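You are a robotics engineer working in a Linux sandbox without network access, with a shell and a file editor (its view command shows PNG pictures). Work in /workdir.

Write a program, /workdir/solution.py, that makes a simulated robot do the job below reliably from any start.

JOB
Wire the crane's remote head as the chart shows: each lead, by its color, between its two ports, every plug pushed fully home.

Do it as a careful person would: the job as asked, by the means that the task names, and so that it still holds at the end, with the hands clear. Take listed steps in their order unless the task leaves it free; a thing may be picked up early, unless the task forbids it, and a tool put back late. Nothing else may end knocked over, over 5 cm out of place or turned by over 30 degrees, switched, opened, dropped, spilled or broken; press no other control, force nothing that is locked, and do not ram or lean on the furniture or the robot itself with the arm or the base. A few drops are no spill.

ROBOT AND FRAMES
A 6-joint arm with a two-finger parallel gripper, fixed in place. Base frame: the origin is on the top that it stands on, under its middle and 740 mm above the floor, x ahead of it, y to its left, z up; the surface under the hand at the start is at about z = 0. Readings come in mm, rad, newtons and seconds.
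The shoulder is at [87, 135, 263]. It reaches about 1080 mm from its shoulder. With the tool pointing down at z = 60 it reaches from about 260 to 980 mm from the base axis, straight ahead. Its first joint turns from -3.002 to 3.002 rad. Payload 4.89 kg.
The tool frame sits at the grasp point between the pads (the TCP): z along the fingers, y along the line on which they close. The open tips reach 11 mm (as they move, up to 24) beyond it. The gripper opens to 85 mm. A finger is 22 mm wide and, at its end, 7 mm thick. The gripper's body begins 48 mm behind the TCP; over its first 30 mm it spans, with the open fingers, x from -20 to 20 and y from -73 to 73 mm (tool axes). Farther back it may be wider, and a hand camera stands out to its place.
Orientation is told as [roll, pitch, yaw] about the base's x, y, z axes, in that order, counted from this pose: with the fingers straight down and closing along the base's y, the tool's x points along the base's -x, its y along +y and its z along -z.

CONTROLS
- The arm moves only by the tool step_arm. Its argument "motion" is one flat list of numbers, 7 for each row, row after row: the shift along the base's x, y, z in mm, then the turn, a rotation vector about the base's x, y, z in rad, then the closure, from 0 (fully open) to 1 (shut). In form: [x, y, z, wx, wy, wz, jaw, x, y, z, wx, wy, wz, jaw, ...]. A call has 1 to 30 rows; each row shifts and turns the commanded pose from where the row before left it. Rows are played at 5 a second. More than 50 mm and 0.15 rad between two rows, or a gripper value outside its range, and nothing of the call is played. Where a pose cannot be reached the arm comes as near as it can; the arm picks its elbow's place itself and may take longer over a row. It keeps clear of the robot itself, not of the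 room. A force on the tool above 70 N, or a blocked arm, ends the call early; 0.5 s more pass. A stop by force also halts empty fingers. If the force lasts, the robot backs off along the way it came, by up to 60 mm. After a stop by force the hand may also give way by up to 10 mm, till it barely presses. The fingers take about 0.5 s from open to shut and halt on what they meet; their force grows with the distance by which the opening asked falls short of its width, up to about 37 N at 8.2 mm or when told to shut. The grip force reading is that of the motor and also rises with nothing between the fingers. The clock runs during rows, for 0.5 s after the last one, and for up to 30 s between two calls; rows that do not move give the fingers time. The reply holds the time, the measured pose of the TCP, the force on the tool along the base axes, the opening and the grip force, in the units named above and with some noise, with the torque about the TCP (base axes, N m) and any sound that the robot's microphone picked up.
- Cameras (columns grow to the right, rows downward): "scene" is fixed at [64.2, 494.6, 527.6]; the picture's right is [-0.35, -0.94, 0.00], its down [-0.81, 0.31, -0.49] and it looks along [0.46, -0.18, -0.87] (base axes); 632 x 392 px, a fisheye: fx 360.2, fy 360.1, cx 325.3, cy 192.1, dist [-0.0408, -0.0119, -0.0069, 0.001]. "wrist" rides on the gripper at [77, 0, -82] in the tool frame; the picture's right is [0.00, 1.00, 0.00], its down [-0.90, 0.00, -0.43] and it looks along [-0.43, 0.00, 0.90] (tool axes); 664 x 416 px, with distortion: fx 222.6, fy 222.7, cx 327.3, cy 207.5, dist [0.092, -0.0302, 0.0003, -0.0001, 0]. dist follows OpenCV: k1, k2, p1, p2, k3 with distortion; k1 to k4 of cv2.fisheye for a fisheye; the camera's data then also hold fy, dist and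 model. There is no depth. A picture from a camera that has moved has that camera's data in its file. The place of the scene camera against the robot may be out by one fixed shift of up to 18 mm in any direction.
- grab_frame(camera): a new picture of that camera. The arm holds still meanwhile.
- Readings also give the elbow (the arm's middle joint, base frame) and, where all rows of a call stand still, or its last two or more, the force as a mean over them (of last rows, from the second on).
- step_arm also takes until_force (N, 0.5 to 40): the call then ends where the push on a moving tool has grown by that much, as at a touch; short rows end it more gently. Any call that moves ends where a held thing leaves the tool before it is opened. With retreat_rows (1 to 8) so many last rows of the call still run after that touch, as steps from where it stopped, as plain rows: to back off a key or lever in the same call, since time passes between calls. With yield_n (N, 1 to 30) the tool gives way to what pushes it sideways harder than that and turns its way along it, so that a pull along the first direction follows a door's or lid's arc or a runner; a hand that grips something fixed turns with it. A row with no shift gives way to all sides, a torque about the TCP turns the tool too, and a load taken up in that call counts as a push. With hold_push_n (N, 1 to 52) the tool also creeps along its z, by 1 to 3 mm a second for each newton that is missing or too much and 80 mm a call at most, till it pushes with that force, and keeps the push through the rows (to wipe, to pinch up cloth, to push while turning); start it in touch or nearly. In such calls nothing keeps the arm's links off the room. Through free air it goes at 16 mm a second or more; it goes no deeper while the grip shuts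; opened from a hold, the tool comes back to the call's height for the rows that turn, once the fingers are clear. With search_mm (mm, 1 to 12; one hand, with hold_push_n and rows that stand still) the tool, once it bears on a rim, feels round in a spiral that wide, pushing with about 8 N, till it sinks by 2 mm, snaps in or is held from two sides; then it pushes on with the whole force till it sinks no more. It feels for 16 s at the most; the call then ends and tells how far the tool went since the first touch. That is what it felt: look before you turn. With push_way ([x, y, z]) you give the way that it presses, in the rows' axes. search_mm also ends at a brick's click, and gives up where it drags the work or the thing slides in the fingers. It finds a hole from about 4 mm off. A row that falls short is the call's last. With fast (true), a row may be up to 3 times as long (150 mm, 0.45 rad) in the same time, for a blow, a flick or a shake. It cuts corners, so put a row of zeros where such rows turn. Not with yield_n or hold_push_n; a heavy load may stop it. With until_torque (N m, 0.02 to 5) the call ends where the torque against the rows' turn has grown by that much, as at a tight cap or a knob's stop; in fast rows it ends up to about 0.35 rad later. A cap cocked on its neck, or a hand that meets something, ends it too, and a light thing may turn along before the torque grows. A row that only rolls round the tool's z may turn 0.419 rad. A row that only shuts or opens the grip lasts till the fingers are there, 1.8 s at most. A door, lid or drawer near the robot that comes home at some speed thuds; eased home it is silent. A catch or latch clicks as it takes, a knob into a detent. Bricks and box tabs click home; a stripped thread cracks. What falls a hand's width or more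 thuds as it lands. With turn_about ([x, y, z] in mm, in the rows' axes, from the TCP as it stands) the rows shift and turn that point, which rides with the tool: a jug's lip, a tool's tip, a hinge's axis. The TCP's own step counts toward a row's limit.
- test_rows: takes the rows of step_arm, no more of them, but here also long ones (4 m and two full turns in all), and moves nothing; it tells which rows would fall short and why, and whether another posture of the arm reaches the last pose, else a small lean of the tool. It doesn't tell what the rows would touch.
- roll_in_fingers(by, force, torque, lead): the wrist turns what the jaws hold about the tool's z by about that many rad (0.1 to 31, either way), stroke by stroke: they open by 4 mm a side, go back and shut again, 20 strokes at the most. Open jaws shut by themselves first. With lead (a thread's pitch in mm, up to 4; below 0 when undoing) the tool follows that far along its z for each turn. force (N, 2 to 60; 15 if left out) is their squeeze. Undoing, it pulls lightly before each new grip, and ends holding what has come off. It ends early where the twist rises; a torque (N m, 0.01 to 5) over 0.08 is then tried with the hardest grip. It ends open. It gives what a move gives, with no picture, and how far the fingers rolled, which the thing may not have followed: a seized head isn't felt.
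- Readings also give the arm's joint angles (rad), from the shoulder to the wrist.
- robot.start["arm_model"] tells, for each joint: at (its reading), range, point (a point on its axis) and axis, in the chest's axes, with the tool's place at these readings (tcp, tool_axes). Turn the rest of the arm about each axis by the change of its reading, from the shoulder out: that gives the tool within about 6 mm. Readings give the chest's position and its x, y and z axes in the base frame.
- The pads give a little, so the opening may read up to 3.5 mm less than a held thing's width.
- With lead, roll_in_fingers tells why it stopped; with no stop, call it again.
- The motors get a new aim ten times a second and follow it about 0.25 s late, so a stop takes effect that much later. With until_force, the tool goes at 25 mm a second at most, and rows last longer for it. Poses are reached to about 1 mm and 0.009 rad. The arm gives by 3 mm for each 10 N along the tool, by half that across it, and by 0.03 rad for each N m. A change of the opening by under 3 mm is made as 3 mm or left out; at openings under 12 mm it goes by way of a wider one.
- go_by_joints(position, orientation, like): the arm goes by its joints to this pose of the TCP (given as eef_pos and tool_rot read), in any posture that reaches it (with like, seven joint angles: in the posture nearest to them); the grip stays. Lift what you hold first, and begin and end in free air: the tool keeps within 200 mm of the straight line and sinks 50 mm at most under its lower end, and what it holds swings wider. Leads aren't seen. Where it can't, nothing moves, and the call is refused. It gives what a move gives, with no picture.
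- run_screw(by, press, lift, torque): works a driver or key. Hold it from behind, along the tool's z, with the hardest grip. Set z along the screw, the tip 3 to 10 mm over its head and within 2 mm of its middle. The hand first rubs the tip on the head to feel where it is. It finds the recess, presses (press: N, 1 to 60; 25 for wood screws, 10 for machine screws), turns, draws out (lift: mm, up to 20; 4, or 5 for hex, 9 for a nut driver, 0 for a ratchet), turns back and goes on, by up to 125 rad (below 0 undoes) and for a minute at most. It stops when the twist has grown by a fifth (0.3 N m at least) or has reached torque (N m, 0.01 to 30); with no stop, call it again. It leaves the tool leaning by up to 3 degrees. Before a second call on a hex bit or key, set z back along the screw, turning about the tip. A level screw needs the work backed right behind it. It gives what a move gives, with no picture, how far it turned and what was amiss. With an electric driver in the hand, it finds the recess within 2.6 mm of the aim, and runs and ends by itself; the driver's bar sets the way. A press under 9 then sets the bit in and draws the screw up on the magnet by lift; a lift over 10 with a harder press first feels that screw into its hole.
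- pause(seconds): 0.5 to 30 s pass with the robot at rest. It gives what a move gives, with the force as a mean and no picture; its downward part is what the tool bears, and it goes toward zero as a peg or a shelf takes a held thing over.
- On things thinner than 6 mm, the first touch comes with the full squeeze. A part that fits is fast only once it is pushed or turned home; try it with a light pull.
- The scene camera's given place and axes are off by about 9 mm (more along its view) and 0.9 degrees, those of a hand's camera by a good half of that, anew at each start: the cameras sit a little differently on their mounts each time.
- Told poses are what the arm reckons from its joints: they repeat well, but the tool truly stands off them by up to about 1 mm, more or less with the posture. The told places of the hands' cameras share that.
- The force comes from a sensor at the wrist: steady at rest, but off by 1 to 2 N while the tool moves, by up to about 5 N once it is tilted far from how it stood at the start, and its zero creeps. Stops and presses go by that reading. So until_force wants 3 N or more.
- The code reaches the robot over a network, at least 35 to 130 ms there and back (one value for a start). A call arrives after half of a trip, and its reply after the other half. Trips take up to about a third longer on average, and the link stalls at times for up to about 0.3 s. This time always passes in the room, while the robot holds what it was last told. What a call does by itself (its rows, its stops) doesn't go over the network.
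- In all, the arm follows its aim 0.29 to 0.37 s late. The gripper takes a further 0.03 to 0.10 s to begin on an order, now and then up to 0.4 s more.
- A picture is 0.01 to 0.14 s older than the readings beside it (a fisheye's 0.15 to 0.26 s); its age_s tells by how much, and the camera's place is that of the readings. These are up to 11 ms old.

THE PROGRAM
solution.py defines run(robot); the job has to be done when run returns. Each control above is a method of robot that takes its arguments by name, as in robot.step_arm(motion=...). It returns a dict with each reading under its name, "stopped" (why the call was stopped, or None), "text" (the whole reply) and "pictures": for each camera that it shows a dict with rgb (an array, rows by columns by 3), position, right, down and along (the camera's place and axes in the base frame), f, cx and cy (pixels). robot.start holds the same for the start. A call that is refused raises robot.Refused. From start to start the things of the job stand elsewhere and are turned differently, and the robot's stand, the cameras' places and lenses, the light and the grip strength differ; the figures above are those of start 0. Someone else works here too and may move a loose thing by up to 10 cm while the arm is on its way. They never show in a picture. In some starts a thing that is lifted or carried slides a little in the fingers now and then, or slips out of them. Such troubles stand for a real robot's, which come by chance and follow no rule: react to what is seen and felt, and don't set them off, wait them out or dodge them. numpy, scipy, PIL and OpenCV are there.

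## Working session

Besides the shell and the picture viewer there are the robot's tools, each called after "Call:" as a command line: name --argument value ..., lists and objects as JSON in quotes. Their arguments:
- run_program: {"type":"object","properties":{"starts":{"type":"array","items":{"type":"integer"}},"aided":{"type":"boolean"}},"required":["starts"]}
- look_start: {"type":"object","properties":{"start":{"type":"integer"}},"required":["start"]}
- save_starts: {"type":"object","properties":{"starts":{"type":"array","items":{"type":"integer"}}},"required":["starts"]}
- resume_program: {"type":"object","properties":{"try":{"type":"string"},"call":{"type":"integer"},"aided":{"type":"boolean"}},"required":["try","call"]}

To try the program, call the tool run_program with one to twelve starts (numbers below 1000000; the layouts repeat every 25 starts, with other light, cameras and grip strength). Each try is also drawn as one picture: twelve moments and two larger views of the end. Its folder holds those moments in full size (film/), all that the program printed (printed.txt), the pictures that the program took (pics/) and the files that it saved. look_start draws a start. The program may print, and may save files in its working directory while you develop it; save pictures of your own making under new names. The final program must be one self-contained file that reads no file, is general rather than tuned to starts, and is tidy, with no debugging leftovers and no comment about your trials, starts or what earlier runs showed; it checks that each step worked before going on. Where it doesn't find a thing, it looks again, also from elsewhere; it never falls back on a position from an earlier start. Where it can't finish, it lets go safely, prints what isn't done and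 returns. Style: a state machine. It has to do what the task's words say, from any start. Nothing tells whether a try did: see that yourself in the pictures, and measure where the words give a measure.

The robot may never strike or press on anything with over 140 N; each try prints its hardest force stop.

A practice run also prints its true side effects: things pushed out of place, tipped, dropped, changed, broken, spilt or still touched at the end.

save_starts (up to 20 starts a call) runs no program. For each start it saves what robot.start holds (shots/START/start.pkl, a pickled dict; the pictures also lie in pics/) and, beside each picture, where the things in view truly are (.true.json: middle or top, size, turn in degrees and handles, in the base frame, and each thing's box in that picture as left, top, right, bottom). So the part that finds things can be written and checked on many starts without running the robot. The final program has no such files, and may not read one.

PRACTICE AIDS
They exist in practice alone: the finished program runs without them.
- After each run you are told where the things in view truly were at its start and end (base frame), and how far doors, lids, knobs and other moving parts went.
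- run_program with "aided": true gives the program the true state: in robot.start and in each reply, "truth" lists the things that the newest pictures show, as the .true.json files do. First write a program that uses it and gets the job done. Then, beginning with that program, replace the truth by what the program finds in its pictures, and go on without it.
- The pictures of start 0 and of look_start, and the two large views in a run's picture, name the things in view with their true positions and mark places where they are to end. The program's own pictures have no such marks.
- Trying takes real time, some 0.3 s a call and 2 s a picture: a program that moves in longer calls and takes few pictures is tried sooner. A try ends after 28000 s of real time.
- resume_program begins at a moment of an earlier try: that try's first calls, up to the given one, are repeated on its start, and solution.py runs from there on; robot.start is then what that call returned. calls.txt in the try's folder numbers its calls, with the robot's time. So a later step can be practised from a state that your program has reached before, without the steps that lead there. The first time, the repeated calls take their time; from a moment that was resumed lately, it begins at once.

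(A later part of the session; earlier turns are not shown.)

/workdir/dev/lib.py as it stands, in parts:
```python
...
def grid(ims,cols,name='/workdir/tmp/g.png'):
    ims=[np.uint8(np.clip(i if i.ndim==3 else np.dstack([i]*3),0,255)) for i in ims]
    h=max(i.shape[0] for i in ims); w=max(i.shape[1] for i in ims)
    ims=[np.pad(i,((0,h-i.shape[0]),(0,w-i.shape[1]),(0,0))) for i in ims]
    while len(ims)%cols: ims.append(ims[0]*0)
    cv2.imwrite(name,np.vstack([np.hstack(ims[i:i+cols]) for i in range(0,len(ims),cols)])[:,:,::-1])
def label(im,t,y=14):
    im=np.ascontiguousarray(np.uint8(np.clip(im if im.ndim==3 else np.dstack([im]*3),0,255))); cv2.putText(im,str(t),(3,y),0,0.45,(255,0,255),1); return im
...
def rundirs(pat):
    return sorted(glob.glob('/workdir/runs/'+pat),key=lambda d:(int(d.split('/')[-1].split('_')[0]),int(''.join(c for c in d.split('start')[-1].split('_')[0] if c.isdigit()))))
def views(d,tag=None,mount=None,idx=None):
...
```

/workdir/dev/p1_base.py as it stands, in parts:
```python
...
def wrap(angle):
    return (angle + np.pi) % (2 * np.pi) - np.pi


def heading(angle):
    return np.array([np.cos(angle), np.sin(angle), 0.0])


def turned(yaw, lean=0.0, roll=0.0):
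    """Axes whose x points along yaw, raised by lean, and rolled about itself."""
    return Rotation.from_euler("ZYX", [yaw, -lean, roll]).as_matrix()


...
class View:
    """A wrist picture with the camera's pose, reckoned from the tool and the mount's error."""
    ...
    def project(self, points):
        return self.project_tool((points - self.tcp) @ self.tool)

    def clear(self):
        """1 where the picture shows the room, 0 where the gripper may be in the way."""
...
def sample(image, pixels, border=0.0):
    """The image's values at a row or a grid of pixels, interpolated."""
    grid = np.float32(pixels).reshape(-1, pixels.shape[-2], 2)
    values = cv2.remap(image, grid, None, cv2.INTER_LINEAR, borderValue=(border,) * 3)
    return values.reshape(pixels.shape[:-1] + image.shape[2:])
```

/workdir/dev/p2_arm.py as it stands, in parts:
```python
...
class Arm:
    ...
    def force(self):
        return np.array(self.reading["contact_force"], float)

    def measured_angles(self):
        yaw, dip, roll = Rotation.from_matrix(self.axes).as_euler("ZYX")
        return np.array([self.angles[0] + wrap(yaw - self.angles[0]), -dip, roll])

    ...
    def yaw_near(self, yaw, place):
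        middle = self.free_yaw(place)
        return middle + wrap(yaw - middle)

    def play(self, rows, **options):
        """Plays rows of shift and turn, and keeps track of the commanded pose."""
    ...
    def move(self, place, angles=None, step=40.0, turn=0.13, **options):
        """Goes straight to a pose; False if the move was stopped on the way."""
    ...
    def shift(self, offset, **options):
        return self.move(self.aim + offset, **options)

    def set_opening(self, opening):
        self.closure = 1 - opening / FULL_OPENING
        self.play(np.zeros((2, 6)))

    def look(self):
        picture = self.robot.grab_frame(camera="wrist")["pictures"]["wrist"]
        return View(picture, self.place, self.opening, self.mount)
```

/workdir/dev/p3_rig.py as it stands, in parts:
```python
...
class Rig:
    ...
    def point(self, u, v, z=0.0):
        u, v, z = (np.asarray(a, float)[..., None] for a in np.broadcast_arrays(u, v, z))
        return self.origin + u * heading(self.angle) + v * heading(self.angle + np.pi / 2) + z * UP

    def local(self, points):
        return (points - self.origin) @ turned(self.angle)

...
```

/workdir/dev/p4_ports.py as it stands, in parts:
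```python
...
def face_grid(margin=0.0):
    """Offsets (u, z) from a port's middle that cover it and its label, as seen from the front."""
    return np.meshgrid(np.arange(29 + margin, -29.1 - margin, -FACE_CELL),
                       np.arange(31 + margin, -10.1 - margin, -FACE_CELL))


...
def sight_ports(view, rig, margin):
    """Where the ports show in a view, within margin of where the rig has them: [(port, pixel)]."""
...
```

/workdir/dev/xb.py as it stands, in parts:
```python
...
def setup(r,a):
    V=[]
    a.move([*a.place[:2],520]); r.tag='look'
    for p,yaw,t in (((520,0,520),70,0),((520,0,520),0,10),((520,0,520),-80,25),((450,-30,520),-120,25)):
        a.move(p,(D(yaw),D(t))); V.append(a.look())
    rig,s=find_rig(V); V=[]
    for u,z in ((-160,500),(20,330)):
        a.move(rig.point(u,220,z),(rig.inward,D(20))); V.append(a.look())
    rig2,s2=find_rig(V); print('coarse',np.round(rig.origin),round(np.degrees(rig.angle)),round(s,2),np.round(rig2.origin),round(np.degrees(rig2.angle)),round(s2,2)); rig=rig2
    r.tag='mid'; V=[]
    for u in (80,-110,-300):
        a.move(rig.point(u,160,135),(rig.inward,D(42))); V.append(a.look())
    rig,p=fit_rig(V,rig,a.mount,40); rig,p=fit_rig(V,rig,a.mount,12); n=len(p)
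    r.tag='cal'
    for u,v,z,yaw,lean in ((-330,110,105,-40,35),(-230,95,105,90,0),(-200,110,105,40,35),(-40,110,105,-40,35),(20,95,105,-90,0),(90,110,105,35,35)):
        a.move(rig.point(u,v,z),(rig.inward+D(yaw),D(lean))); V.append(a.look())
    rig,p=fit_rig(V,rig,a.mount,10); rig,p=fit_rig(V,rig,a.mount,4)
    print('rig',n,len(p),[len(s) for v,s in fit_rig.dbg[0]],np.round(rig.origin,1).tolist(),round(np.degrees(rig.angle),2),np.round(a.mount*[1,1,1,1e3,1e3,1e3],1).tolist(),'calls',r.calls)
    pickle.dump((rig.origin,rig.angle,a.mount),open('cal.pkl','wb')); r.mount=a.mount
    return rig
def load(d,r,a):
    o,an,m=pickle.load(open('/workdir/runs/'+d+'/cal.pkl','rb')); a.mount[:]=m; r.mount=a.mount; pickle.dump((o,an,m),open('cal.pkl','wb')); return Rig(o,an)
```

Call:
run_program --starts '[0,23]' --aided true

```text
start 0: the program ran to its end; ended at 56 s after 33 calls; force stops 0; side effects: none; picture: runs/013_start0/film.png
truly, at the start (base frame, mm): red lead middle [781.0, 295.0, 3.0]; red plug middle [678.0, 346.0, 7.0], turned 77.0 degrees; red plug middle [666.0, 295.0, 7.0], turned 77.0 degrees; green lead middle [726.0, 426.0, 3.0]; green plug middle [598.0, 457.0, 7.0], turned 88.0 degrees; green plug middle [596.0, 405.0, 7.0], turned 88.0 degrees; blue lead middle [378.0, 549.0, 3.0]; blue plug middle [500.0, 499.0, 7.0], turned -124.0 degrees; blue plug middle [471.0, 456.0, 7.0], turned -124.0 degrees; white lead middle [336.0, 318.0, 3.0]; white plug middle [447.0, 347.0, 7.0], turned -89.0 degrees; white plug middle [449.0, 295.0, 7.0], turned -89.0 degrees; wiring chart middle [520.0, -18.0, 183.0], turned -180.0 degrees
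truly, at the end (base frame, mm): red lead middle [781.0, 295.0, 3.0]; red plug middle [678.0, 346.0, 7.0], turned 77.0 degrees; red plug middle [666.0, 295.0, 7.0], turned 77.0 degrees; green lead middle [726.0, 426.0, 3.0]; green plug middle [598.0, 457.0, 7.0], turned 88.0 degrees; green plug middle [596.0, 405.0, 7.0], turned 88.0 degrees; blue lead middle [378.0, 549.0, 3.0]; blue plug middle [500.0, 499.0, 7.0], turned -124.0 degrees; blue plug middle [471.0, 456.0, 7.0], turned -124.0 degrees; white lead middle [336.0, 318.0, 3.0]; white plug middle [447.0, 347.0, 7.0], turned -89.0 degrees; white plug middle [449.0, 295.0, 7.0], turned -89.0 degrees; wiring chart middle [520.0, -18.0, 183.0], turned -180.0 degrees
coarse [635. 224.   0.] 0 0.82 [640. 234.   0.] 0 1.03
rig 16 29 [5, 6, 5, 2, 1, 3, 3, 1, 3] [640.1, 230.2, -0.4] -0.03 [-1.5, -0.8, 5.2, -3.0, -0.6, 0.5] calls 31
33

start 23: the program ran to its end; ended at 56 s after 33 calls; force stops 0; side effects: none; picture: runs/013_start23/film.png
truly, at the start (base frame, mm): red lead middle [394.0, -838.0, 4.0]; red plug middle [383.0, -723.0, 7.0], turned 18.0 degrees; red plug middle [333.0, -741.0, 7.0], turned 19.0 degrees; green lead middle [409.0, -765.0, 3.0]; green plug middle [406.0, -633.0, 7.0], turned 14.0 degrees; green plug middle [355.0, -646.0, 7.0], turned 9.0 degrees; blue lead middle [458.0, -490.0, 3.0]; blue plug middle [547.0, -586.0, 7.0], turned -149.0 degrees; blue plug middle [503.0, -613.0, 7.0], turned -149.0 degrees; white lead middle [321.0, -420.0, 3.0]; white plug middle [366.0, -526.0, 7.0], turned -170.0 degrees; white plug middle [314.0, -535.0, 7.0], turned -170.0 degrees; wiring chart middle [-19.0, -570.0, 183.0], turned 90.0 degrees
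truly, at the end (base frame, mm): red lead middle [394.0, -838.0, 4.0]; red plug middle [383.0, -723.0, 7.0], turned 18.0 degrees; red plug middle [333.0, -741.0, 7.0], turned 19.0 degrees; green lead middle [409.0, -765.0, 3.0]; green plug middle [406.0, -633.0, 7.0], turned 14.0 degrees; green plug middle [355.0, -646.0, 7.0], turned 9.0 degrees; blue lead middle [458.0, -490.0, 3.0]; blue plug middle [547.0, -586.0, 7.0], turned -149.0 degrees; blue plug middle [503.0, -613.0, 7.0], turned -149.0 degrees; white lead middle [321.0, -420.0, 3.0]; white plug middle [366.0, -526.0, 7.0], turned -170.0 degrees; white plug middle [314.0, -535.0, 7.0], turned -170.0 degrees; wiring chart middle [-19.0, -570.0, 183.0], turned 90.0 degrees
coarse [ 240. -627.    0.] -92 0.59 [ 253. -683.    0.] -88 0.93
rig 17 23 [4, 3, 4, 1, 2, 4, 3, 3] [231.0, -688.8, -0.9] -89.89 [-11.6, 0.9, 11.4, -10.2, 2.2, -3.9] calls 31
33
```

```bash
cd /workdir; cat > tmp/a8.py <<'E'
from dev.lib import *
d='runs/013_start23'; o,a,m=pickle.load(open(d+'/cal.pkl','rb')); rig=Rig(o,a)
V=views(d,mount=m)[4:]; ims=[]
for v in V:
    im=v.rgb.copy()
    for p,px,s in sight_ports(v,rig,4): cv2.circle(im,np.int32(px+.5),7,(0,255,0),1)
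    ims.append(cv2.resize(im,None,fx=.72,fy=.72,interpolation=cv2.INTER_AREA))
grid(ims,4)
E
python tmp/a8.py
```

```text
(no output)
```

View /workdir/tmp/g.png

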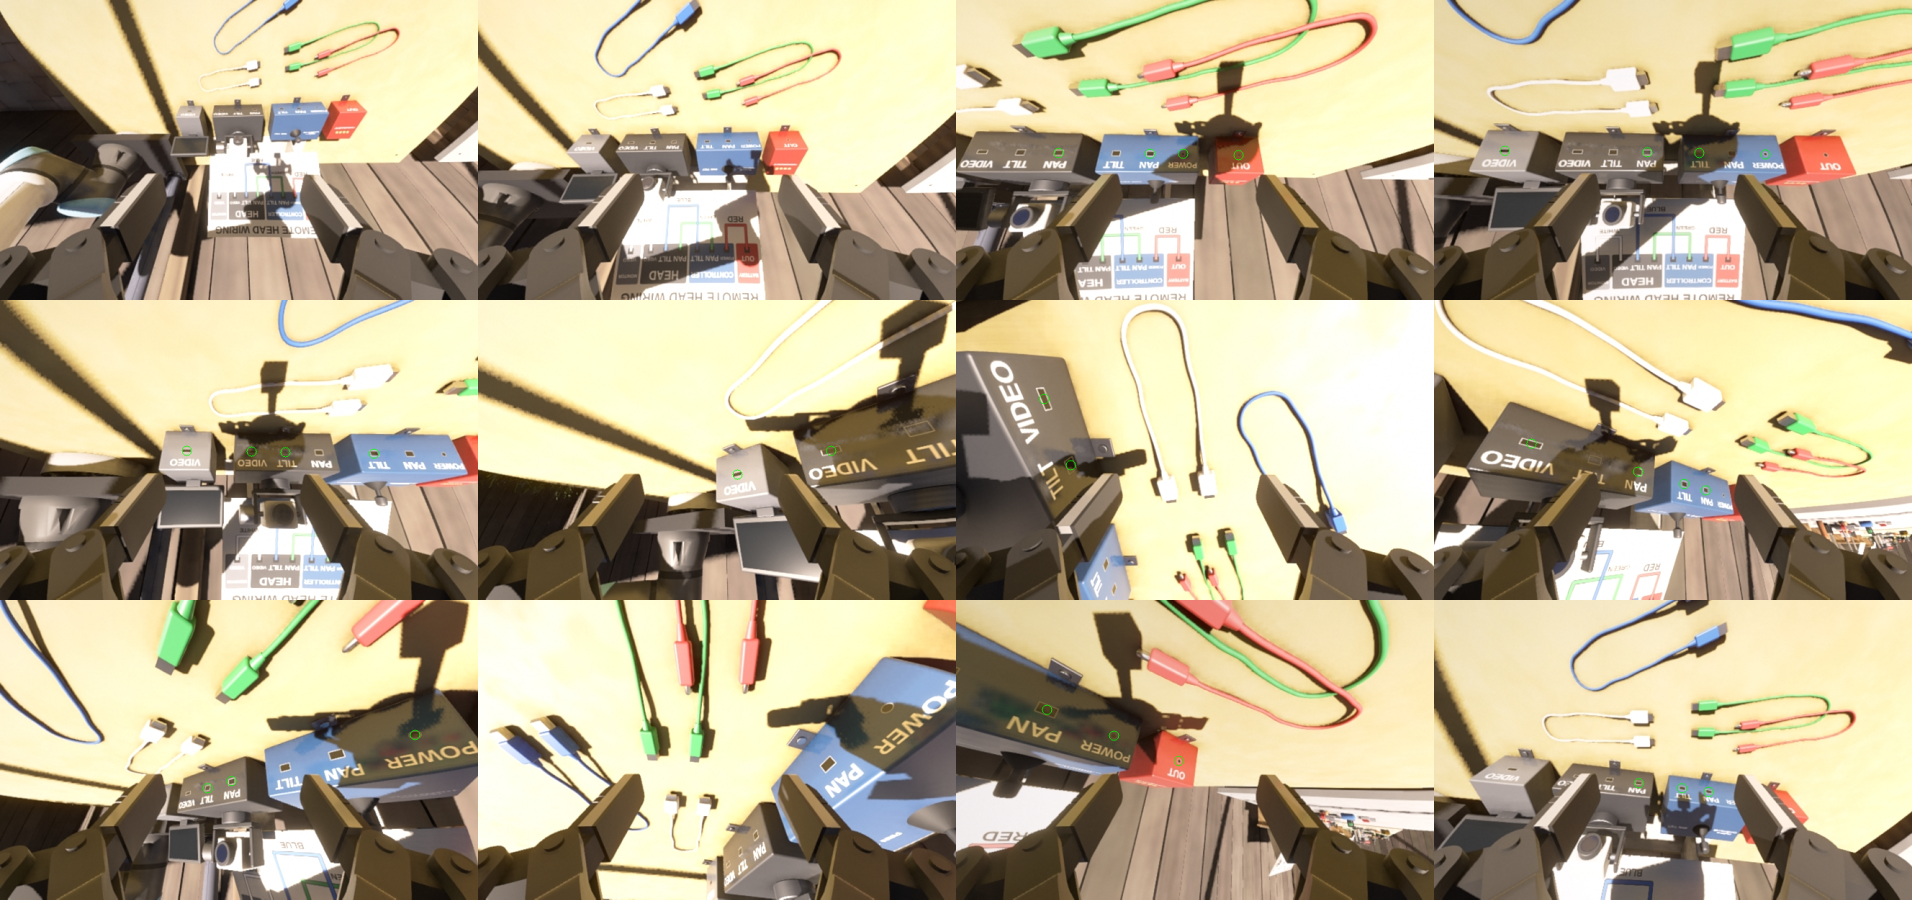

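```bash
cd /workdir; cat > tmp/a9.py <<'E'
from dev.lib import *
D=np.radians
v0=views('runs/013_start0')[0]
def mk(tcp,ang,m):
    v=View.__new__(View); v.__dict__=dict(v0.__dict__); v.tcp=np.array(tcp,float); v.tool=turned(*ang)@TOOL_DOWN; v.mount=m; return v
rig=Rig(np.zeros(3),0.)
def ev(P):
    m=np.zeros(6); S=[]
    for u,v,z,yaw,lean,roll in P:
        w=mk((u,v,z),(D(yaw-90),D(lean),D(roll)),m); cl=w.clear(); seen=[]
        for p in PORTS:
            s=w.place-[p.u,0,40]; a,b=face_grid()
            if sample(cl,w.project(rig.point(p.u+a[::8,::8],0,40+b[::8,::8]))).mean()>.97 and s[1]/s.dot(s)>.0017: seen.append(p.u)
        S.append((w,seen))
    def f(x):
        m[:]=x[4:10]; r=Rig(x[:3],x[3]); out=[]
        for i,(w,s) in enumerate(S):
            if s:
                d=x[10+6*i:16+6*i]; pts=r.point(s,0,40); pts=(pts-w.tcp)@Rotation.from_rotvec(d[3:]).as_matrix()+w.tcp+d[:3]
                out.append(w.project(pts).ravel()/.17)
        return np.r_[np.concatenate(out),x[4:10]/[4,4,4,.008,.008,.008],x[2]/3,x[10:]/np.tile([.2,.2,.2,5e-4,5e-4,5e-4],len(S))]
    n=10+6*len(S); J=np.array([(f(np.eye(n)[i]*1e-4)-f(np.zeros(n)))/1e-4 for i in range(n)]).T
    C=np.linalg.inv(J.T@J); sd=np.sqrt(np.diag(C))
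    print([len(s) for w,s in S],'rig',np.round(sd[:3],2),'mount',np.round(sd[4:10]*[1,1,1,1e3,1e3,1e3],2))
mid=[(u,160,135,0,42,0) for u in (80,-110,-300)]
ev(mid+[(*p,0) for p in ((-330,110,105,-40,35),(-230,95,105,90,0),(-200,110,105,40,35),(-40,110,105,-40,35),(20,95,105,-90,0),(90,110,105,35,35))])
mid=[(u,130,135,0,52,0) for u in (70,-110,-290)]
ev(mid)
ev(mid+[(-270,70,110,-35,45,0),(-270,90,130,90,0,0),(-230,70,110,40,45,0),(10,70,110,-40,45,0),(0,90,130,-90,0,0),(20,70,110,35,45,0)])
ev(mid+[(-270,70,110,-35,45,0),(-200,90,140,90,0,0),(-230,70,110,40,45,0),(10,70,110,-40,45,0),(-40,90,140,-90,0,0),(20,70,110,35,45,0),(-110,40,150,0,10,0)])
ev(mid+[(-270,70,110,-35,45,0),(-200,130,120,90,0,0),(-230,70,110,40,45,0),(10,70,110,-40,45,0),(-40,130,120,-90,0,0),(20,70,110,35,45,0),(-110,40,120,0,10,0)])
ev(mid+[(-170,130,120,80,15,0),(-230,70,110,40,45,0),(10,70,110,-40,45,0),(-60,130,120,-80,15,0),(-30,40,120,0,10,0)])
ev(mid+[(-170,130,120,80,15,0),(-230,70,110,40,45,0),(10,70,110,-40,45,0),(-60,130,120,-80,15,0),(-30,40,120,0,10,0),(-30,200,120,180,-25,0)])
ev(mid+[(-170,130,120,80,15,0),(-200,90,130,0,50,35),(-10,90,130,0,50,-35),(-60,130,120,-80,15,0),(-30,40,120,0,10,0)])
ev(mid+[(-170,130,120,80,15,0),(-200,80,130,35,45,30),(-10,80,130,-35,45,-30),(-60,130,120,-80,15,0),(-30,40,120,0,10,0)])
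ev(mid+[(-170,130,120,80,15,0),(-200,80,130,35,45,-30),(-10,80,130,-35,45,30),(-60,130,120,-80,15,0),(-30,40,120,0,10,0)])
E
python tmp/a9.py
```

```text
[5, 6, 5, 2, 1, 3, 3, 1, 2] rig [0.13 0.17 0.43] mount [0.21 0.28 0.35 0.96 0.99 0.5 ]
[5, 7, 5] rig [4.01 4.05 2.49] mount [3.24 4.   3.55 7.46 1.1  0.55]
[5, 7, 5, 3, 1, 3, 4, 2, 3] rig [0.13 0.15 0.33] mount [0.26 0.23 0.27 1.07 0.79 0.44]
[5, 7, 5, 3, 2, 3, 4, 1, 3, 5] rig [0.12 0.14 0.25] mount [0.24 0.21 0.23 1.05 0.74 0.44]
[5, 7, 5, 3, 2, 3, 4, 2, 3, 2] rig [0.13 0.14 0.25] mount [0.21 0.21 0.22 0.98 0.71 0.43]
[5, 7, 5, 2, 3, 4, 2, 4] rig [0.16 0.15 0.35] mount [0.26 0.25 0.28 1.18 0.79 0.49]
[5, 7, 5, 2, 3, 4, 2, 4, 0] rig [0.16 0.15 0.35] mount [0.26 0.25 0.28 1.18 0.79 0.49]
[5, 7, 5, 2, 5, 5, 2, 4] rig [0.16 0.15 0.24] mount [0.23 0.24 0.2  0.95 0.8  0.46]
[5, 7, 5, 2, 3, 2, 2, 4] rig [0.17 0.14 0.25] mount [0.26 0.25 0.2  1.18 0.81 0.51]
[5, 7, 5, 2, 6, 6, 2, 4] rig [0.16 0.16 0.29] mount [0.26 0.24 0.25 1.21 0.71 0.38]
```

```bash
cd /workdir; python - <<'E'
s=open('dev/xb.py').read()
s=s.replace("""    for u in (80,-110,-300):
        a.move(rig.point(u,160,135),(rig.inward,D(42)))""","""    for u in (70,-110,-290):
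        a.move(rig.point(u,140,140),(rig.inward,D(50)))""")
s=s.replace("((-330,110,105,-40,35),(-230,95,105,90,0),(-200,110,105,40,35),(-40,110,105,-40,35),(20,95,105,-90,0),(90,110,105,35,35))","((-270,70,110,-35,45),(-230,70,110,40,45),(-200,130,120,85,5),(-110,45,125,0,10),(-40,130,120,-85,5),(10,70,110,-40,45),(20,70,110,35,45))")
s+='''
NOSE={'red':11,'green':14,'blue':14,'white':10}; WID={'red':13,'green':15,'blue':15,'white':21}; HT={'red':13,'green':14,'blue':14,'white':13}
def tp(r,rig,col,tag=''):
    out=[]
    for t in r.truth:
        if t['name']==col+' plug':
            out.append(t); print('   ',tag,col,np.round(rig.local(np.array(t['centre'])),1).tolist(),'hd',round(np.degrees(wrap(D(t['yaw']+90)-rig.inward))),'tilt',t['tilt'],t['foot_top_z'])
    return out
def say(a,rig,tag):
    o=a.reading; ex=[l for l in o['text'].split('\\n') if l.startswith(('heard','the tool went','mean force'))]
    print(tag,np.round(rig.local(a.place),1).tolist(),np.round(np.degrees(a.measured_angles()-[rig.inward,0,0]),1).tolist(),'F',np.round(a.force@turned(rig.angle),1).tolist(),'w',o['grip_width'],(o['stopped'] or '')[:60],ex)
def pick(r,a,rig,t,col,front=False,lean=30):
    h=D(t['yaw']+90); c=np.array(t['centre'],float)-heading(h)*NOSE[col]/2; c[2]=HT[col]/2+rig.origin[2]
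    if front: ang=(a.yaw_near(h+np.pi,c),-D(lean),0); low=1.5+11*np.sin(D(lean)); back=-1
    else: ang=(a.yaw_near(h,c),0,0); low=1.5; back=2
    zt=-turned(*ang)[:,2]; tip=c-heading(h)*back; tip[2]=low+rig.origin[2]; tcp=tip-24*zt
    a.closure=1-(WID[col]+16)/85
    a.move([*a.aim[:2],max(a.aim[2],110)]); a.move([*tcp[:2],110],ang); a.move(tcp+[0,0,25]); a.move(tcp,step=10,until_force=8)
    a.set_opening(0); say(a,rig,'grasp')
    return (c-a.place)@a.axes, front, ang
def hold_pose(a,rig,g,u,v,z=40):
    off,front,ang=g; p=rig.point(u,v+15.5,z); y=a.yaw_near(rig.inward+np.pi*front,p); ang=(y,ang[1],0)
    return p-turned(*ang)@off,ang
'''
open('dev/xb.py','w').write(s)
E
cat > solution.py <<'E'
import sys; sys.path.insert(0,"/workdir")
from dev.xb import *
def run(robot):
    r=Rec(robot); a=Arm(r); rig=load('013_start0',r,a); a.look()
    for col,u,front in (('white',-390,False),('green',0,True),('red',165,True)):
        a.move(rig.point(-110,180,230),(rig.inward,0)); a.look()
        t=min(tp(r,rig,col),key=lambda t:rig.local(np.array(t['centre']))[1])
        g=pick(r,a,rig,t,col,front); a.shift([0,0,60])
        n=NOSE[col]; a.move(*hold_pose(a,rig,g,u,n+25,70)); a.move(*hold_pose(a,rig,g,u,n+5)); a.look(); tp(r,rig,col)
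        for du,dz in ((2.5,0),(0,2.5),(0,-2.5),(1.5,0),(0,1.5),(0,-1.5),(0,0)):
            a.move(*hold_pose(a,rig,g,u+du,n+4,40+dz)); p0=rig.local(a.place)
            a.move(*hold_pose(a,rig,g,u+du,n-5,40+dz),step=2,until_force=4)
            want=rig.local(hold_pose(a,rig,g,u,n)[0]); print('  off',du,dz,'start',np.round(p0-want,1),'end',np.round(rig.local(a.place)-want,1),np.round(a.force,1),bool(a.reading['stopped']))
            if (du,dz)!=(0,0): a.shift(rig.point(0,9)-rig.origin)
        a.move(*hold_pose(a,rig,g,u,-8),step=2,until_force=28); say(a,rig,'push'); print('  body gap',np.round(rig.local(a.place)-rig.local(hold_pose(a,rig,g,u,0)[0]),1)); a.look(); tp(r,rig,col)
        a.set_opening(WID[col]+14); a.shift([0,0,70]); a.look(); tp(r,rig,col)
    a.move(rig.point(-110,180,230),(rig.inward,0)); a.look()
E
```

```text
(no output)
```

Call:
resume_program --try "013_start0" --call 33 --aided true

```text
start 0: the program ran to its end; ended at 231 s after 113 calls; force stops 0; side effects: none; picture: runs/014_start0/film.png
truly, at the start (base frame, mm): red lead middle [781.0, 295.0, 3.0]; red plug middle [678.0, 346.0, 7.0], turned 77.0 degrees; red plug middle [666.0, 295.0, 7.0], turned 77.0 degrees; green lead middle [726.0, 426.0, 3.0]; green plug middle [598.0, 457.0, 7.0], turned 88.0 degrees; green plug middle [596.0, 405.0, 7.0], turned 88.0 degrees; blue lead middle [378.0, 549.0, 3.0]; blue plug middle [500.0, 499.0, 7.0], turned -124.0 degrees; blue plug middle [471.0, 456.0, 7.0], turned -124.0 degrees; white lead middle [336.0, 318.0, 3.0]; white plug middle [447.0, 347.0, 7.0], turned -89.0 degrees; white plug middle [449.0, 295.0, 7.0], turned -89.0 degrees; wiring chart middle [520.0, -18.0, 183.0], turned -180.0 degrees
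truly, at the end (base frame, mm): red lead middle [781.0, 296.0, 3.0]; red plug middle [678.0, 346.0, 7.0], turned 77.0 degrees; red plug middle [667.0, 299.0, 7.0], turned 77.0 degrees; green lead middle [711.0, 381.0, 12.0]; green plug middle [598.0, 457.0, 7.0], turned 88.0 degrees; green plug middle [640.0, 240.0, 40.0], turned 180.0 degrees; blue lead middle [378.0, 549.0, 3.0]; blue plug middle [500.0, 499.0, 7.0], turned -124.0 degrees; blue plug middle [471.0, 456.0, 7.0], turned -124.0 degrees; white lead middle [296.0, 378.0, 11.0]; white plug middle [440.0, 349.0, 7.0], turned -116.0 degrees; white plug middle [250.0, 243.0, 39.0], turned 179.0 degrees; wiring chart middle [520.0, -18.0, 183.0], turned -180.0 degrees
lt 90 [0.0, 13.0]
     white [-390.1, 12.5, 39.4] hd -1 tilt 93 [32.0, 47.0]
     green [-42.2, 226.7, 7.4] hd -92 tilt 90 [0.0, 14.0]
     green [-44.2, 174.7, 7.4] hd -92 tilt 90 [0.0, 14.0]
grasp [-26.5, 174.1, 27.5] [87.9, -29.8, 0.1] F [-0.3, -1.0, 0.4] w 15.1  ['mean force: [-0.08, -1.08, 0.39]']
     green [-42.2, 226.7, 7.4] hd -92 tilt 90 [0.0, 14.0]
     green [-1.1, 26.8, 40.4] hd 0 tilt 93 [31.0, 48.0]
  off 2.5 0 start [ 2.7  3.2 -0.3] end [ 2.2  0.3 -0.5] [-0.7  2.1 -2. ] True
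  off 0 2.5 start [0.3 3.9 2.4] end [-0.3  0.3  2.7] [-0.5  1.8 -1.1] True
  off 0 -2.5 start [ 0.4  4.3 -2.6] end [ 0.5 -1.4 -1.3] [-1.7  1.5  2. ] True
  off 1.5 0 start [ 2.   4.1 -0.8] end [ 1.  -1.6 -1. ] [-0.4  0.8 -0.4] True
  off 0 1.5 start [-0.5  4.   1.3] end [-0.5 -2.  -0.1] [-0.3  0.9 -1.2] True
  off 0 -1.5 start [ 0.5  4.2 -1.5] end [ 0.1 -3.2 -0.5] [-0.8  2.1 -0.7] True
  off 0 0 start [-0.1  4.5  0.4] end [-0.  -3.2 -0.5] [-0.6  2.2 -1.6] True
push [-0.3, 26.6, 61.1] [180.2, -28.3, 0.0] F [-0.0, 22.4, -4.8] w 14.9  ['heard: snap']
  body gap [-0.3  0.3  0.6]
     green [-42.2, 226.7, 7.4] hd -92 tilt 90 [0.0, 14.0]
     green [-0.1, 9.8, 40.4] hd 0 tilt 91 [33.0, 47.0]
     green [-42.2, 226.7, 7.4] hd -92 tilt 90 [0.0, 14.0]
     green [-0.1, 9.8, 40.4] hd 0 tilt 90 [33.0, 47.0]
     red [37.8, 115.8, 7.4] hd -103 tilt 90 [0.0, 13.0]
     red [25.9, 64.8, 7.4] hd -103 tilt 90 [0.0, 13.0]
grasp [41.0, 61.4, 39.5] [77.3, -30.1, 0.3] F [-0.6, -2.3, 1.6] w 0.0  ['mean force: [-0.14, -1.61, 1.7]']
     red [37.8, 115.8, 7.4] hd -103 tilt 90 [0.0, 13.0]
     red [26.9, 68.8, 7.4] hd -103 tilt 90 [0.0, 13.0]
  off 2.5 0 start [ 2.7  3.5 -0.8] end [ 2.6 -5.3 -0.6] [-0.4  0.7 -0.8] False
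  off 0 2.5 start [0.4 4.5 2.6] end [-0.2 -4.7  1.8] [-0.2  0.4 -0.8] False
  off 0 -2.5 start [ 0.1  4.1 -2.6] end [ 0.2 -4.8 -3.1] [-0.2  0.7 -0.4] False
  off 1.5 0 start [1.6 4.7 0.1] end [ 1.4 -5.3 -0.1] [-0.4  0.6 -0.4] False
  off 0 1.5 start [0.8 3.6 2. ] end [ 0.2 -5.2  2.2] [ 0.1  1.  -0.7] False
  off 0 -1.5 start [-0.1  3.8 -1.4] end [ 0.5 -5.2 -1.9] [-0.4  0.3 -0.1] False
  off 0 0 start [0.4 3.9 0.3] end [-0.2 -5.   0.3] [-0.4  1.2 -0.8] False
push [164.8, 21.4, 73.0] [180.1, -29.5, 0.1] F [-0.0, 12.0, -0.9] w 0.0  []
  body gap [-0.  -4.1 -0. ]
     red [37.8, 115.8, 7.4] hd -103 tilt 90 [0.0, 13.0]
     red [26.9, 68.8, 7.4] hd -103 tilt 90 [0.0, 13.0]
     red [37.8, 115.8, 7.4] hd -103 tilt 90 [0.0, 13.0]
     red [26.9, 68.8, 7.4] hd -103 tilt 90 [0.0, 13.0]
```

```bash
cd /workdir; head -22 runs/014_start0/printed.txt; grep -n "" runs/014_start0/moves.txt | sed -n '55,62p' | cut -c1-260; cat > tmp/v.py <<'E'
import sys
from dev.lib import *
d=rundirs(sys.argv[1])[0]; V=views(d); sc=float(sys.argv[2]); idx=eval(sys.argv[3]) if len(sys.argv)>3 else range(len(V))
ims=[label(cv2.resize(V[i].rgb,None,fx=sc,fy=sc,interpolation=cv2.INTER_AREA if sc<1 else cv2.INTER_CUBIC),f'{V[i].i} {V[i].tag}') for i in idx]
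grid(ims,int(2000/664/sc))
E
python tmp/v.py 014_start0 0.72 "range(2,14)"
```

```text
     white [-193.2, 116.7, 7.4] hd 91 tilt 90 [0.0, 13.0]
     white [-191.1, 64.7, 7.4] hd 91 tilt 90 [0.0, 13.0]
grasp [-197.8, 64.2, 25.5] [90.8, -0.1, -0.2] F [1.0, 0.0, 0.4] w 21.1  ['mean force: [0.82, -0.22, 0.47]']
     white [-200.2, 118.7, 7.4] hd 64 tilt 90 [0.0, 13.0]
     white [-390.1, 25.5, 40.4] hd 1 tilt 94 [32.0, 48.0]
  off 2.5 0 start [2.7 3.9 0.2] end [ 2.2 -0.3  0.2] [ 0.3  1.6 -0.5] True
  off 0 2.5 start [-0.3  4.   3. ] end [ 0.1 -0.5  2.7] [-0.2  0.7 -0.4] True
  off 0 -2.5 start [-0.2  3.9 -2.5] end [ 0.4 -0.5 -1.3] [ 0.2  0.9 -6.7] True
  off 1.5 0 start [ 0.8  3.7 -0.6] end [ 1.5 -0.5 -1.4] [0.3 0.4 0. ] True
  off 0 1.5 start [-0.8  4.   2.3] end [-0.4 -0.5  2.1] [ 0.   1.6 -0.2] True
  off 0 -1.5 start [-0.1  4.  -1.6] end [ 0.3 -0.5 -1.4] [-1.1  1.5 -3. ] True
  off 0 0 start [-0.5  3.7 -0.8] end [-0.1 -0.4 -1.2] [ 0.5  2.  -4.2] True
push [-390.0, 18.3, 58.7] [0.1, -0.3, 0.0] F [-6.6, -7.5, 12.3] w 20.9 stopped in row 8: the force on the tool changed by as much a ['heard: snap']
  body gap [ 0.4  1.1 -0.3]
     white [-200.2, 118.7, 7.4] hd 64 tilt 90 [0.0, 13.0]
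     white [-390.1, 12.5, 39.4] hd 0 tilt 93 [32.0, 47.0]
     white [-200.2, 118.7, 7.4] hd 64 tilt 90 [0.0, 13.0]
     white [-390.1, 12.5, 39.4] hd -1 tilt 93 [32.0, 47.0]
     green [-42.2, 226.7, 7.4] hd -92 tilt 90 [0.0, 14.0]
     green [-44.2, 174.7, 7.4] hd -92 tilt 90 [0.0, 14.0]
grasp [-26.5, 174.1, 27.5] [87.9, -29.8, 0.1] F [-0.3, -1.0, 0.4] w 15.1  ['mean force: [-0.08, -1.08, 0.39]']
     green [-42.2, 226.7, 7.4] hd -92 tilt 90 [0.0, 14.0]
55:55  t 136.5 2 {} [640.5, 274.8, 57.5] [0.0, 0.524, 1.568] F [0.2, 0.4, -1.1] w 14.9 36.8 q7 -1.107  []
56:56  t 138.3 6 {'until_force': 4} [640.6, 269.1, 58.8] [0.002, 0.527, 1.566] F [-1.7, 1.5, 2.0] w 14.9 36.7 q7 -1.112 stopped in row 6: the force on the tool changed by as much as was asked; the commanded pos []
57:57  t 139.5 2 {} [640.5, 278.3, 57.5] [0.0, 0.522, 1.568] F [-0.4, 0.5, -0.8] w 14.9 37.2 q7 -1.101  []
58:58  t 140.8 2 {} [642.1, 274.6, 59.3] [0.0, 0.524, 1.567] F [-0.2, 0.7, -1.1] w 14.9 36.7 q7 -1.108  []
59:59  t 142.6 6 {'until_force': 4} [641.1, 268.9, 59.1] [0.004, 0.522, 1.567] F [-0.4, 0.8, -0.4] w 14.9 37.1 q7 -1.115 stopped in row 6: the force on the tool changed by as much as was asked; the commanded pos []
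60:60  t 143.8 2 {} [640.9, 278.1, 59.0] [0.004, 0.52, 1.567] F [-0.2, 0.2, -0.9] w 14.9 36.4 q7 -1.103  []
61:61  t 145.0 2 {} [639.6, 274.5, 61.4] [0.004, 0.52, 1.567] F [-0.6, 0.8, -0.9] w 14.9 37.1 q7 -1.107  []
62:62  t 146.9 6 {'until_force': 4} [639.6, 268.5, 60.0] [-0.002, 0.513, 1.571] F [-0.3, 0.9, -1.2] w 14.9 36.6 q7 -1.124 stopped in row 6: the force on the tool changed by as much as was asked; the commanded pos []
```

View /workdir/tmp/g.png

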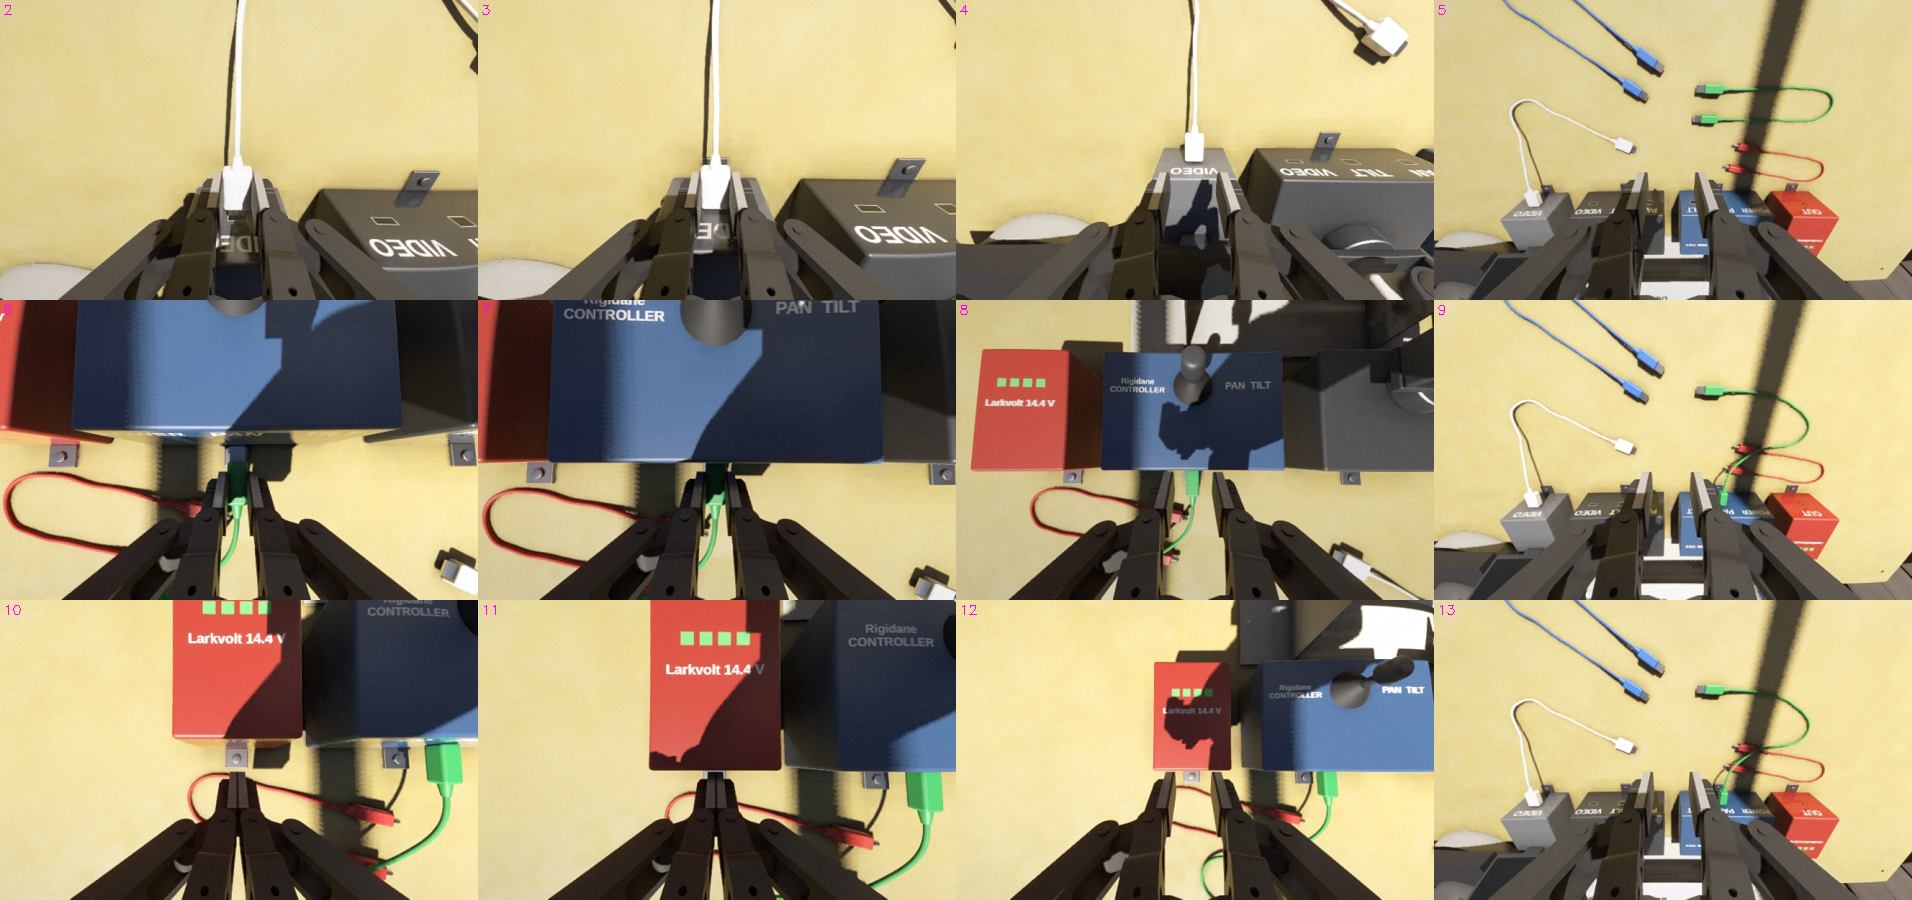

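```bash
cd /workdir; sed -i "s/^NOSE={.*white':10}; WID/NOSE={'red':10,'green':13,'blue':13,'white':9}; WID/; s/v+15.5,z/v+16,z/" dev/xb.py; cat > solution.py <<'E'
import sys; sys.path.insert(0,"/workdir")
from dev.xb import *
def run(robot):
    r=Rec(robot); a=Arm(r); rig=load('013_start0',r,a); a.look()
    def held(col,tag):
        a.look(); t=min([t for t in r.truth if t['name']==col+' plug'],key=lambda t:np.linalg.norm(t['centre']-a.place))
        print('   ',tag,'t',a.reading['time'],'in hand',np.round((t['centre']-a.place)@turned(a.angles[0]),1),'tilt',t['tilt'],t['foot_top_z'],'v',round(rig.local(np.array(t['centre']))[1],1))
    for col,u,front in (('white',-390,False),('white',-275,False),('red',60,True),('red',165,True)):
        a.move(rig.point(-110,180,230),(rig.inward,0)); a.look()
        t=max([t for t in tp(r,rig,col) if t['centre'][2]<25],key=lambda t:rig.local(np.array(t['centre']))[1]*(1 if col=='red' else -1))
        g=pick(r,a,rig,t,col,front); held(col,'grasp'); a.shift([0,0,33]); held(col,'33')
        if u==-390: r.pause(seconds=10); held(col,'33+10s')
        a.shift([0,0,30]); held(col,'63')
        if u==-390: r.pause(seconds=10); held(col,'63+10s')
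        n=NOSE[col]; a.move(*hold_pose(a,rig,g,u,n+25,70)); held(col,'there'); a.move(*hold_pose(a,rig,g,u,n+3)); held(col,'ready')
        a.move(*hold_pose(a,rig,g,u,n-3),step=2,until_force=3); say(a,rig,'touch')
        way=heading(rig.inward).tolist()
        if u in(-390,60): a.play(np.zeros((15,6)),hold_push_n=28,push_way=way)
        else: a.play(np.zeros((15,6)),hold_push_n=28,push_way=way,yield_n=3)
        say(a,rig,'push'); print('  body gap',np.round(rig.local(a.place)-rig.local(hold_pose(a,rig,g,u,0)[0]),1)); held(col,'pushed')
        a.aim=a.place; a.play(np.zeros((3,6))); say(a,rig,'rest')
        a.set_opening(WID[col]+14); a.shift([0,0,70]); a.look(); tp(r,rig,col)
    a.move(rig.point(-110,180,230),(rig.inward,0)); a.look()
E
```

```text
(no output)
```

Call:
resume_program --try "013_start0" --call 33 --aided true

```text
start 0: the program ran to its end; ended at 215 s after 101 calls; force stops 1, the hardest at 70 N; side effects: none; picture: runs/015_start0/film.png
truly, at the start (base frame, mm): red lead middle [781.0, 295.0, 3.0]; red plug middle [678.0, 346.0, 7.0], turned 77.0 degrees; red plug middle [666.0, 295.0, 7.0], turned 77.0 degrees; green lead middle [726.0, 426.0, 3.0]; green plug middle [598.0, 457.0, 7.0], turned 88.0 degrees; green plug middle [596.0, 405.0, 7.0], turned 88.0 degrees; blue lead middle [378.0, 549.0, 3.0]; blue plug middle [500.0, 499.0, 7.0], turned -124.0 degrees; blue plug middle [471.0, 456.0, 7.0], turned -124.0 degrees; white lead middle [336.0, 318.0, 3.0]; white plug middle [447.0, 347.0, 7.0], turned -89.0 degrees; white plug middle [449.0, 295.0, 7.0], turned -89.0 degrees; wiring chart middle [520.0, -18.0, 183.0], turned -180.0 degrees
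truly, at the end (base frame, mm): red lead middle [771.0, 335.0, 27.0]; red plug middle [701.0, 242.0, 40.0], turned 177.0 degrees; red plug middle [805.0, 242.0, 41.0], turned -179.0 degrees; green lead middle [726.0, 427.0, 3.0]; green plug middle [598.0, 457.0, 7.0], turned 88.0 degrees; green plug middle [596.0, 405.0, 7.0], turned 88.0 degrees; blue lead middle [378.0, 549.0, 3.0]; blue plug middle [500.0, 499.0, 7.0], turned -124.0 degrees; blue plug middle [471.0, 456.0, 7.0], turned -124.0 degrees; white lead middle [308.0, 350.0, 22.0]; white plug middle [365.0, 242.0, 41.0], turned -180.0 degrees; white plug middle [250.0, 243.0, 39.0], turned 180.0 degrees; wiring chart middle [520.0, -18.0, 183.0], turned -180.0 degrees
0.4] w 20.9  ['mean force: [-0.07, 27.24, 0.47]']
     white [-275.1, 11.6, 41.4] hd 0 tilt 88 [33.0, 48.0]
     white [-390.1, 12.5, 39.4] hd 0 tilt 93 [31.0, 47.0]
     red [37.8, 115.8, 7.4] hd -103 tilt 90 [0.0, 13.0]
     red [25.9, 64.8, 7.4] hd -103 tilt 90 [0.0, 13.0]
grasp [53.9, 110.0, 27.5] [76.6, -30.5, -0.3] F [0.8, -0.8, 1.0] w 13.2  ['mean force: [0.42, -0.96, 0.69]']
    grasp t 150.9 in hand [-17.5  -0.1 -20.1] tilt 90 [0.0, 14.0] v 113.8
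    33 t 152.3 in hand [-17.4  -0.3 -20.4] tilt 90 [33.0, 46.0] v 113.8
    63 t 153.6 in hand [-17.1  -0.1 -19.9] tilt 90 [63.0, 76.0] v 113.8
    there t 157.6 in hand [-16.7   0.2 -21. ] tilt 90 [65.0, 78.0] v 45.8
    ready t 158.9 in hand [-16.7   0.4 -20.1] tilt 90 [34.0, 47.0] v 23.8
touch [60.3, 36.9, 61.0] [180.0, -30.2, 0.5] F [-4.4, 1.5, -0.5] w 13.2 stopped in row 4: the force on the tool changed by as much a []
push [60.0, 27.7, 61.8] [180.2, -28.8, 0.4] F [-4.4, 27.3, -3.1] w 13.2  ['mean force: [-4.67, 21.54, -1.77]', 'heard: snap']
  body gap [-2.1 -0.1  0.7]
    pushed t 164.4 in hand [-15.9   0.1 -21.4] tilt 89 [33.0, 47.0] v 11.8
rest [60.0, 27.7, 61.8] [180.2, -28.8, 0.4] F [-4.2, 27.2, -2.8] w 13.2  ['mean force: [-4.5, 27.27, -2.88]']
     red [59.9, 11.8, 40.4] hd 0 tilt 89 [33.0, 47.0]
     red [14.9, 49.8, 7.4] hd -57 tilt 90 [0.0, 13.0]
     red [59.9, 11.8, 40.4] hd 0 tilt 89 [33.0, 47.0]
     red [14.9, 49.8, 7.4] hd -57 tilt 90 [0.0, 13.0]
grasp [29.2, 55.9, 28.1] [123.0, -30.2, 0.1] F [0.1, -0.9, 1.2] w 13.2  ['mean force: [-0.21, -0.01, 1.61]']
    grasp t 189.6 in hand [-16.1  -0.4 -20.7] tilt 90 [0.0, 13.0] v 46.8
    33 t 191.0 in hand [-15.9   0.2 -20.8] tilt 90 [32.0, 46.0] v 46.8
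    63 t 192.4 in hand [-15.7   0.2 -20.9] tilt 90 [62.0, 76.0] v 46.8
    there t 195.1 in hand [-15.7  -0.  -20.8] tilt 90 [63.0, 77.0] v 43.9
    ready t 196.5 in hand [-16.1  -0.2 -21.1] tilt 90 [33.0, 47.0] v 21.9
touch [167.5, 36.7, 61.3] [179.8, -30.1, -0.2] F [-1.3, 1.6, -1.2] w 13.2 stopped in row 4: the force on the tool changed by as much a []
push [165.2, 25.8, 63.6] [179.9, -26.5, 0.6] F [-0.6, 27.8, 0.9] w 13.2  ['mean force: [-2.0, 21.51, -0.6]', 'heard: snap']
  body gap [-2.4 -0.5  2. ]
    pushed t 201.8 in hand [-13.9   0.2 -22.2] tilt 86 [33.0, 49.0] v 11.9
rest [165.2, 25.8, 63.6] [179.9, -26.4, 0.6] F [-0.5, 27.8, 0.6] w 13.2  ['mean force: [-0.52, 27.48, 0.69]']
     red [60.9, 11.8, 40.4] hd -3 tilt 89 [33.0, 47.0]
     red [164.9, 11.9, 41.4] hd 1 tilt 87 [33.0, 48.0]
```

```bash
cd /workdir; head -40 runs/015_start0/printed.txt | cut -c1-250
```

```text
     white [-193.2, 116.7, 7.4] hd 91 tilt 90 [0.0, 13.0]
     white [-191.1, 64.7, 7.4] hd 91 tilt 90 [0.0, 13.0]
grasp [-197.9, 64.2, 25.8] [91.1, -0.0, -0.1] F [0.5, -0.3, 0.4] w 21.1  ['mean force: [0.7, -0.31, 0.5]']
    grasp t 67.4 in hand [  6.8   0.4 -18.4] tilt 90 [0.0, 13.0] v 64.7
    33 t 68.8 in hand [  5.9   0.4 -18.3] tilt 91 [33.0, 46.0] v 64.7
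    33+10s t 68.8 in hand [  5.9   0.4 -18.3] tilt 91 [33.0, 46.0] v 64.7
    63 t 80.9 in hand [  6.8   0.3 -18.6] tilt 91 [63.0, 77.0] v 64.7
    63+10s t 80.9 in hand [  5.8   0.3 -18.6] tilt 91 [63.0, 76.0] v 64.7
    there t 95.5 in hand [  6.9   0.2 -18.6] tilt 90 [62.0, 76.0] v 45.5
    ready t 96.8 in hand [  6.6   0.1 -19. ] tilt 91 [33.0, 46.0] v 23.5
touch [-390.2, 27.1, 59.0] [0.0, -0.2, 0.3] F [0.9, 0.5, 0.2] w 21.1 stopped in row 4: the force on the tool changed by as much a []
push [-390.1, 14.6, 59.7] [0.1, -1.5, 0.3] F [-6.6, 19.9, 3.5] w 20.9  ['mean force: [-0.39, 20.26, -2.55]', 'heard: snap']
  body gap [ 0.3 -3.7  0.4]
    pushed t 102.3 in hand [  3.1   0.  -19.3] tilt 90 [34.0, 47.0] v 11.5
rest [-390.1, 12.7, 60.0] [-0.1, -0.8, 0.1] F [2.9, -1.4, -27.7] w 20.9 stopped in row 3: the force on the tool passed its limit at  ['mean force: [-0.54, 20.05, -0.48]']
     white [-200.2, 118.7, 7.4] hd 63 tilt 90 [0.0, 13.0]
     white [-390.1, 12.5, 39.4] hd 0 tilt 93 [31.0, 47.0]
     white [-200.2, 118.7, 7.4] hd 63 tilt 90 [0.0, 13.0]
     white [-390.1, 12.5, 39.4] hd 0 tilt 93 [31.0, 47.0]
grasp [-206.0, 121.6, 25.2] [63.1, 0.3, 0.2] F [0.2, 0.2, 0.3] w 21.1  ['mean force: [-0.03, 0.18, 0.3]']
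    grasp t 120.0 in hand [  6.5  -0.  -17.8] tilt 90 [0.0, 13.0] v 118.7
    33 t 121.4 in hand [  6.6   0.2 -18.4] tilt 90 [33.0, 46.0] v 118.7
    63 t 122.8 in hand [  7.1   0.6 -18.3] tilt 90 [63.0, 76.0] v 118.7
    there t 126.0 in hand [  6.5  -0.2 -18.2] tilt 90 [63.0, 77.0] v 45.6
    ready t 127.3 in hand [  6.3  -0.1 -18.3] tilt 90 [34.0, 48.0] v 23.6
touch [-274.7, 27.2, 58.9] [0.1, -0.1, -0.0] F [0.3, 0.0, -0.1] w 21.1 stopped in row 4: the force on the tool changed by as much a []
push [-274.9, 17.0, 59.7] [-0.3, -2.6, -0.1] F [-0.1, 27.4, 0.7] w 20.9  ['mean force: [-0.97, 21.67, 0.38]', 'heard: snap']
  body gap [-0.  -0.9  1. ]
    pushed t 132.7 in hand [  5.4  -0.2 -18.3] tilt 87 [33.0, 48.0] v 11.6
rest [-274.9, 16.9, 59.7] [-0.3, -2.6, -0.1] F [-0.0, 27.4, 0.4] w 20.9  ['mean force: [-0.07, 27.24, 0.47]']
     white [-275.1, 11.6, 41.4] hd 0 tilt 88 [33.0, 48.0]
     white [-390.1, 12.5, 39.4] hd 0 tilt 93 [31.0, 47.0]
     red [37.8, 115.8, 7.4] hd -103 tilt 90 [0.0, 13.0]
     red [25.9, 64.8, 7.4] hd -103 tilt 90 [0.0, 13.0]
grasp [53.9, 110.0, 27.5] [76.6, -30.5, -0.3] F [0.8, -0.8, 1.0] w 13.2  ['mean force: [0.42, -0.96, 0.69]']
    grasp t 150.9 in hand [-17.5  -0.1 -20.1] tilt 90 [0.0, 14.0] v 113.8
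    33 t 152.3 in hand [-17.4  -0.3 -20.4] tilt 90 [33.0, 46.0] v 113.8
    63 t 153.6 in hand [-17.1  -0.1 -19.9] tilt 90 [63.0, 76.0] v 113.8
    there t 157.6 in hand [-16.7   0.2 -21. ] tilt 90 [65.0, 78.0] v 45.8
    ready t 158.9 in hand [-16.7   0.4 -20.1] tilt 90 [34.0, 47.0] v 23.8
```

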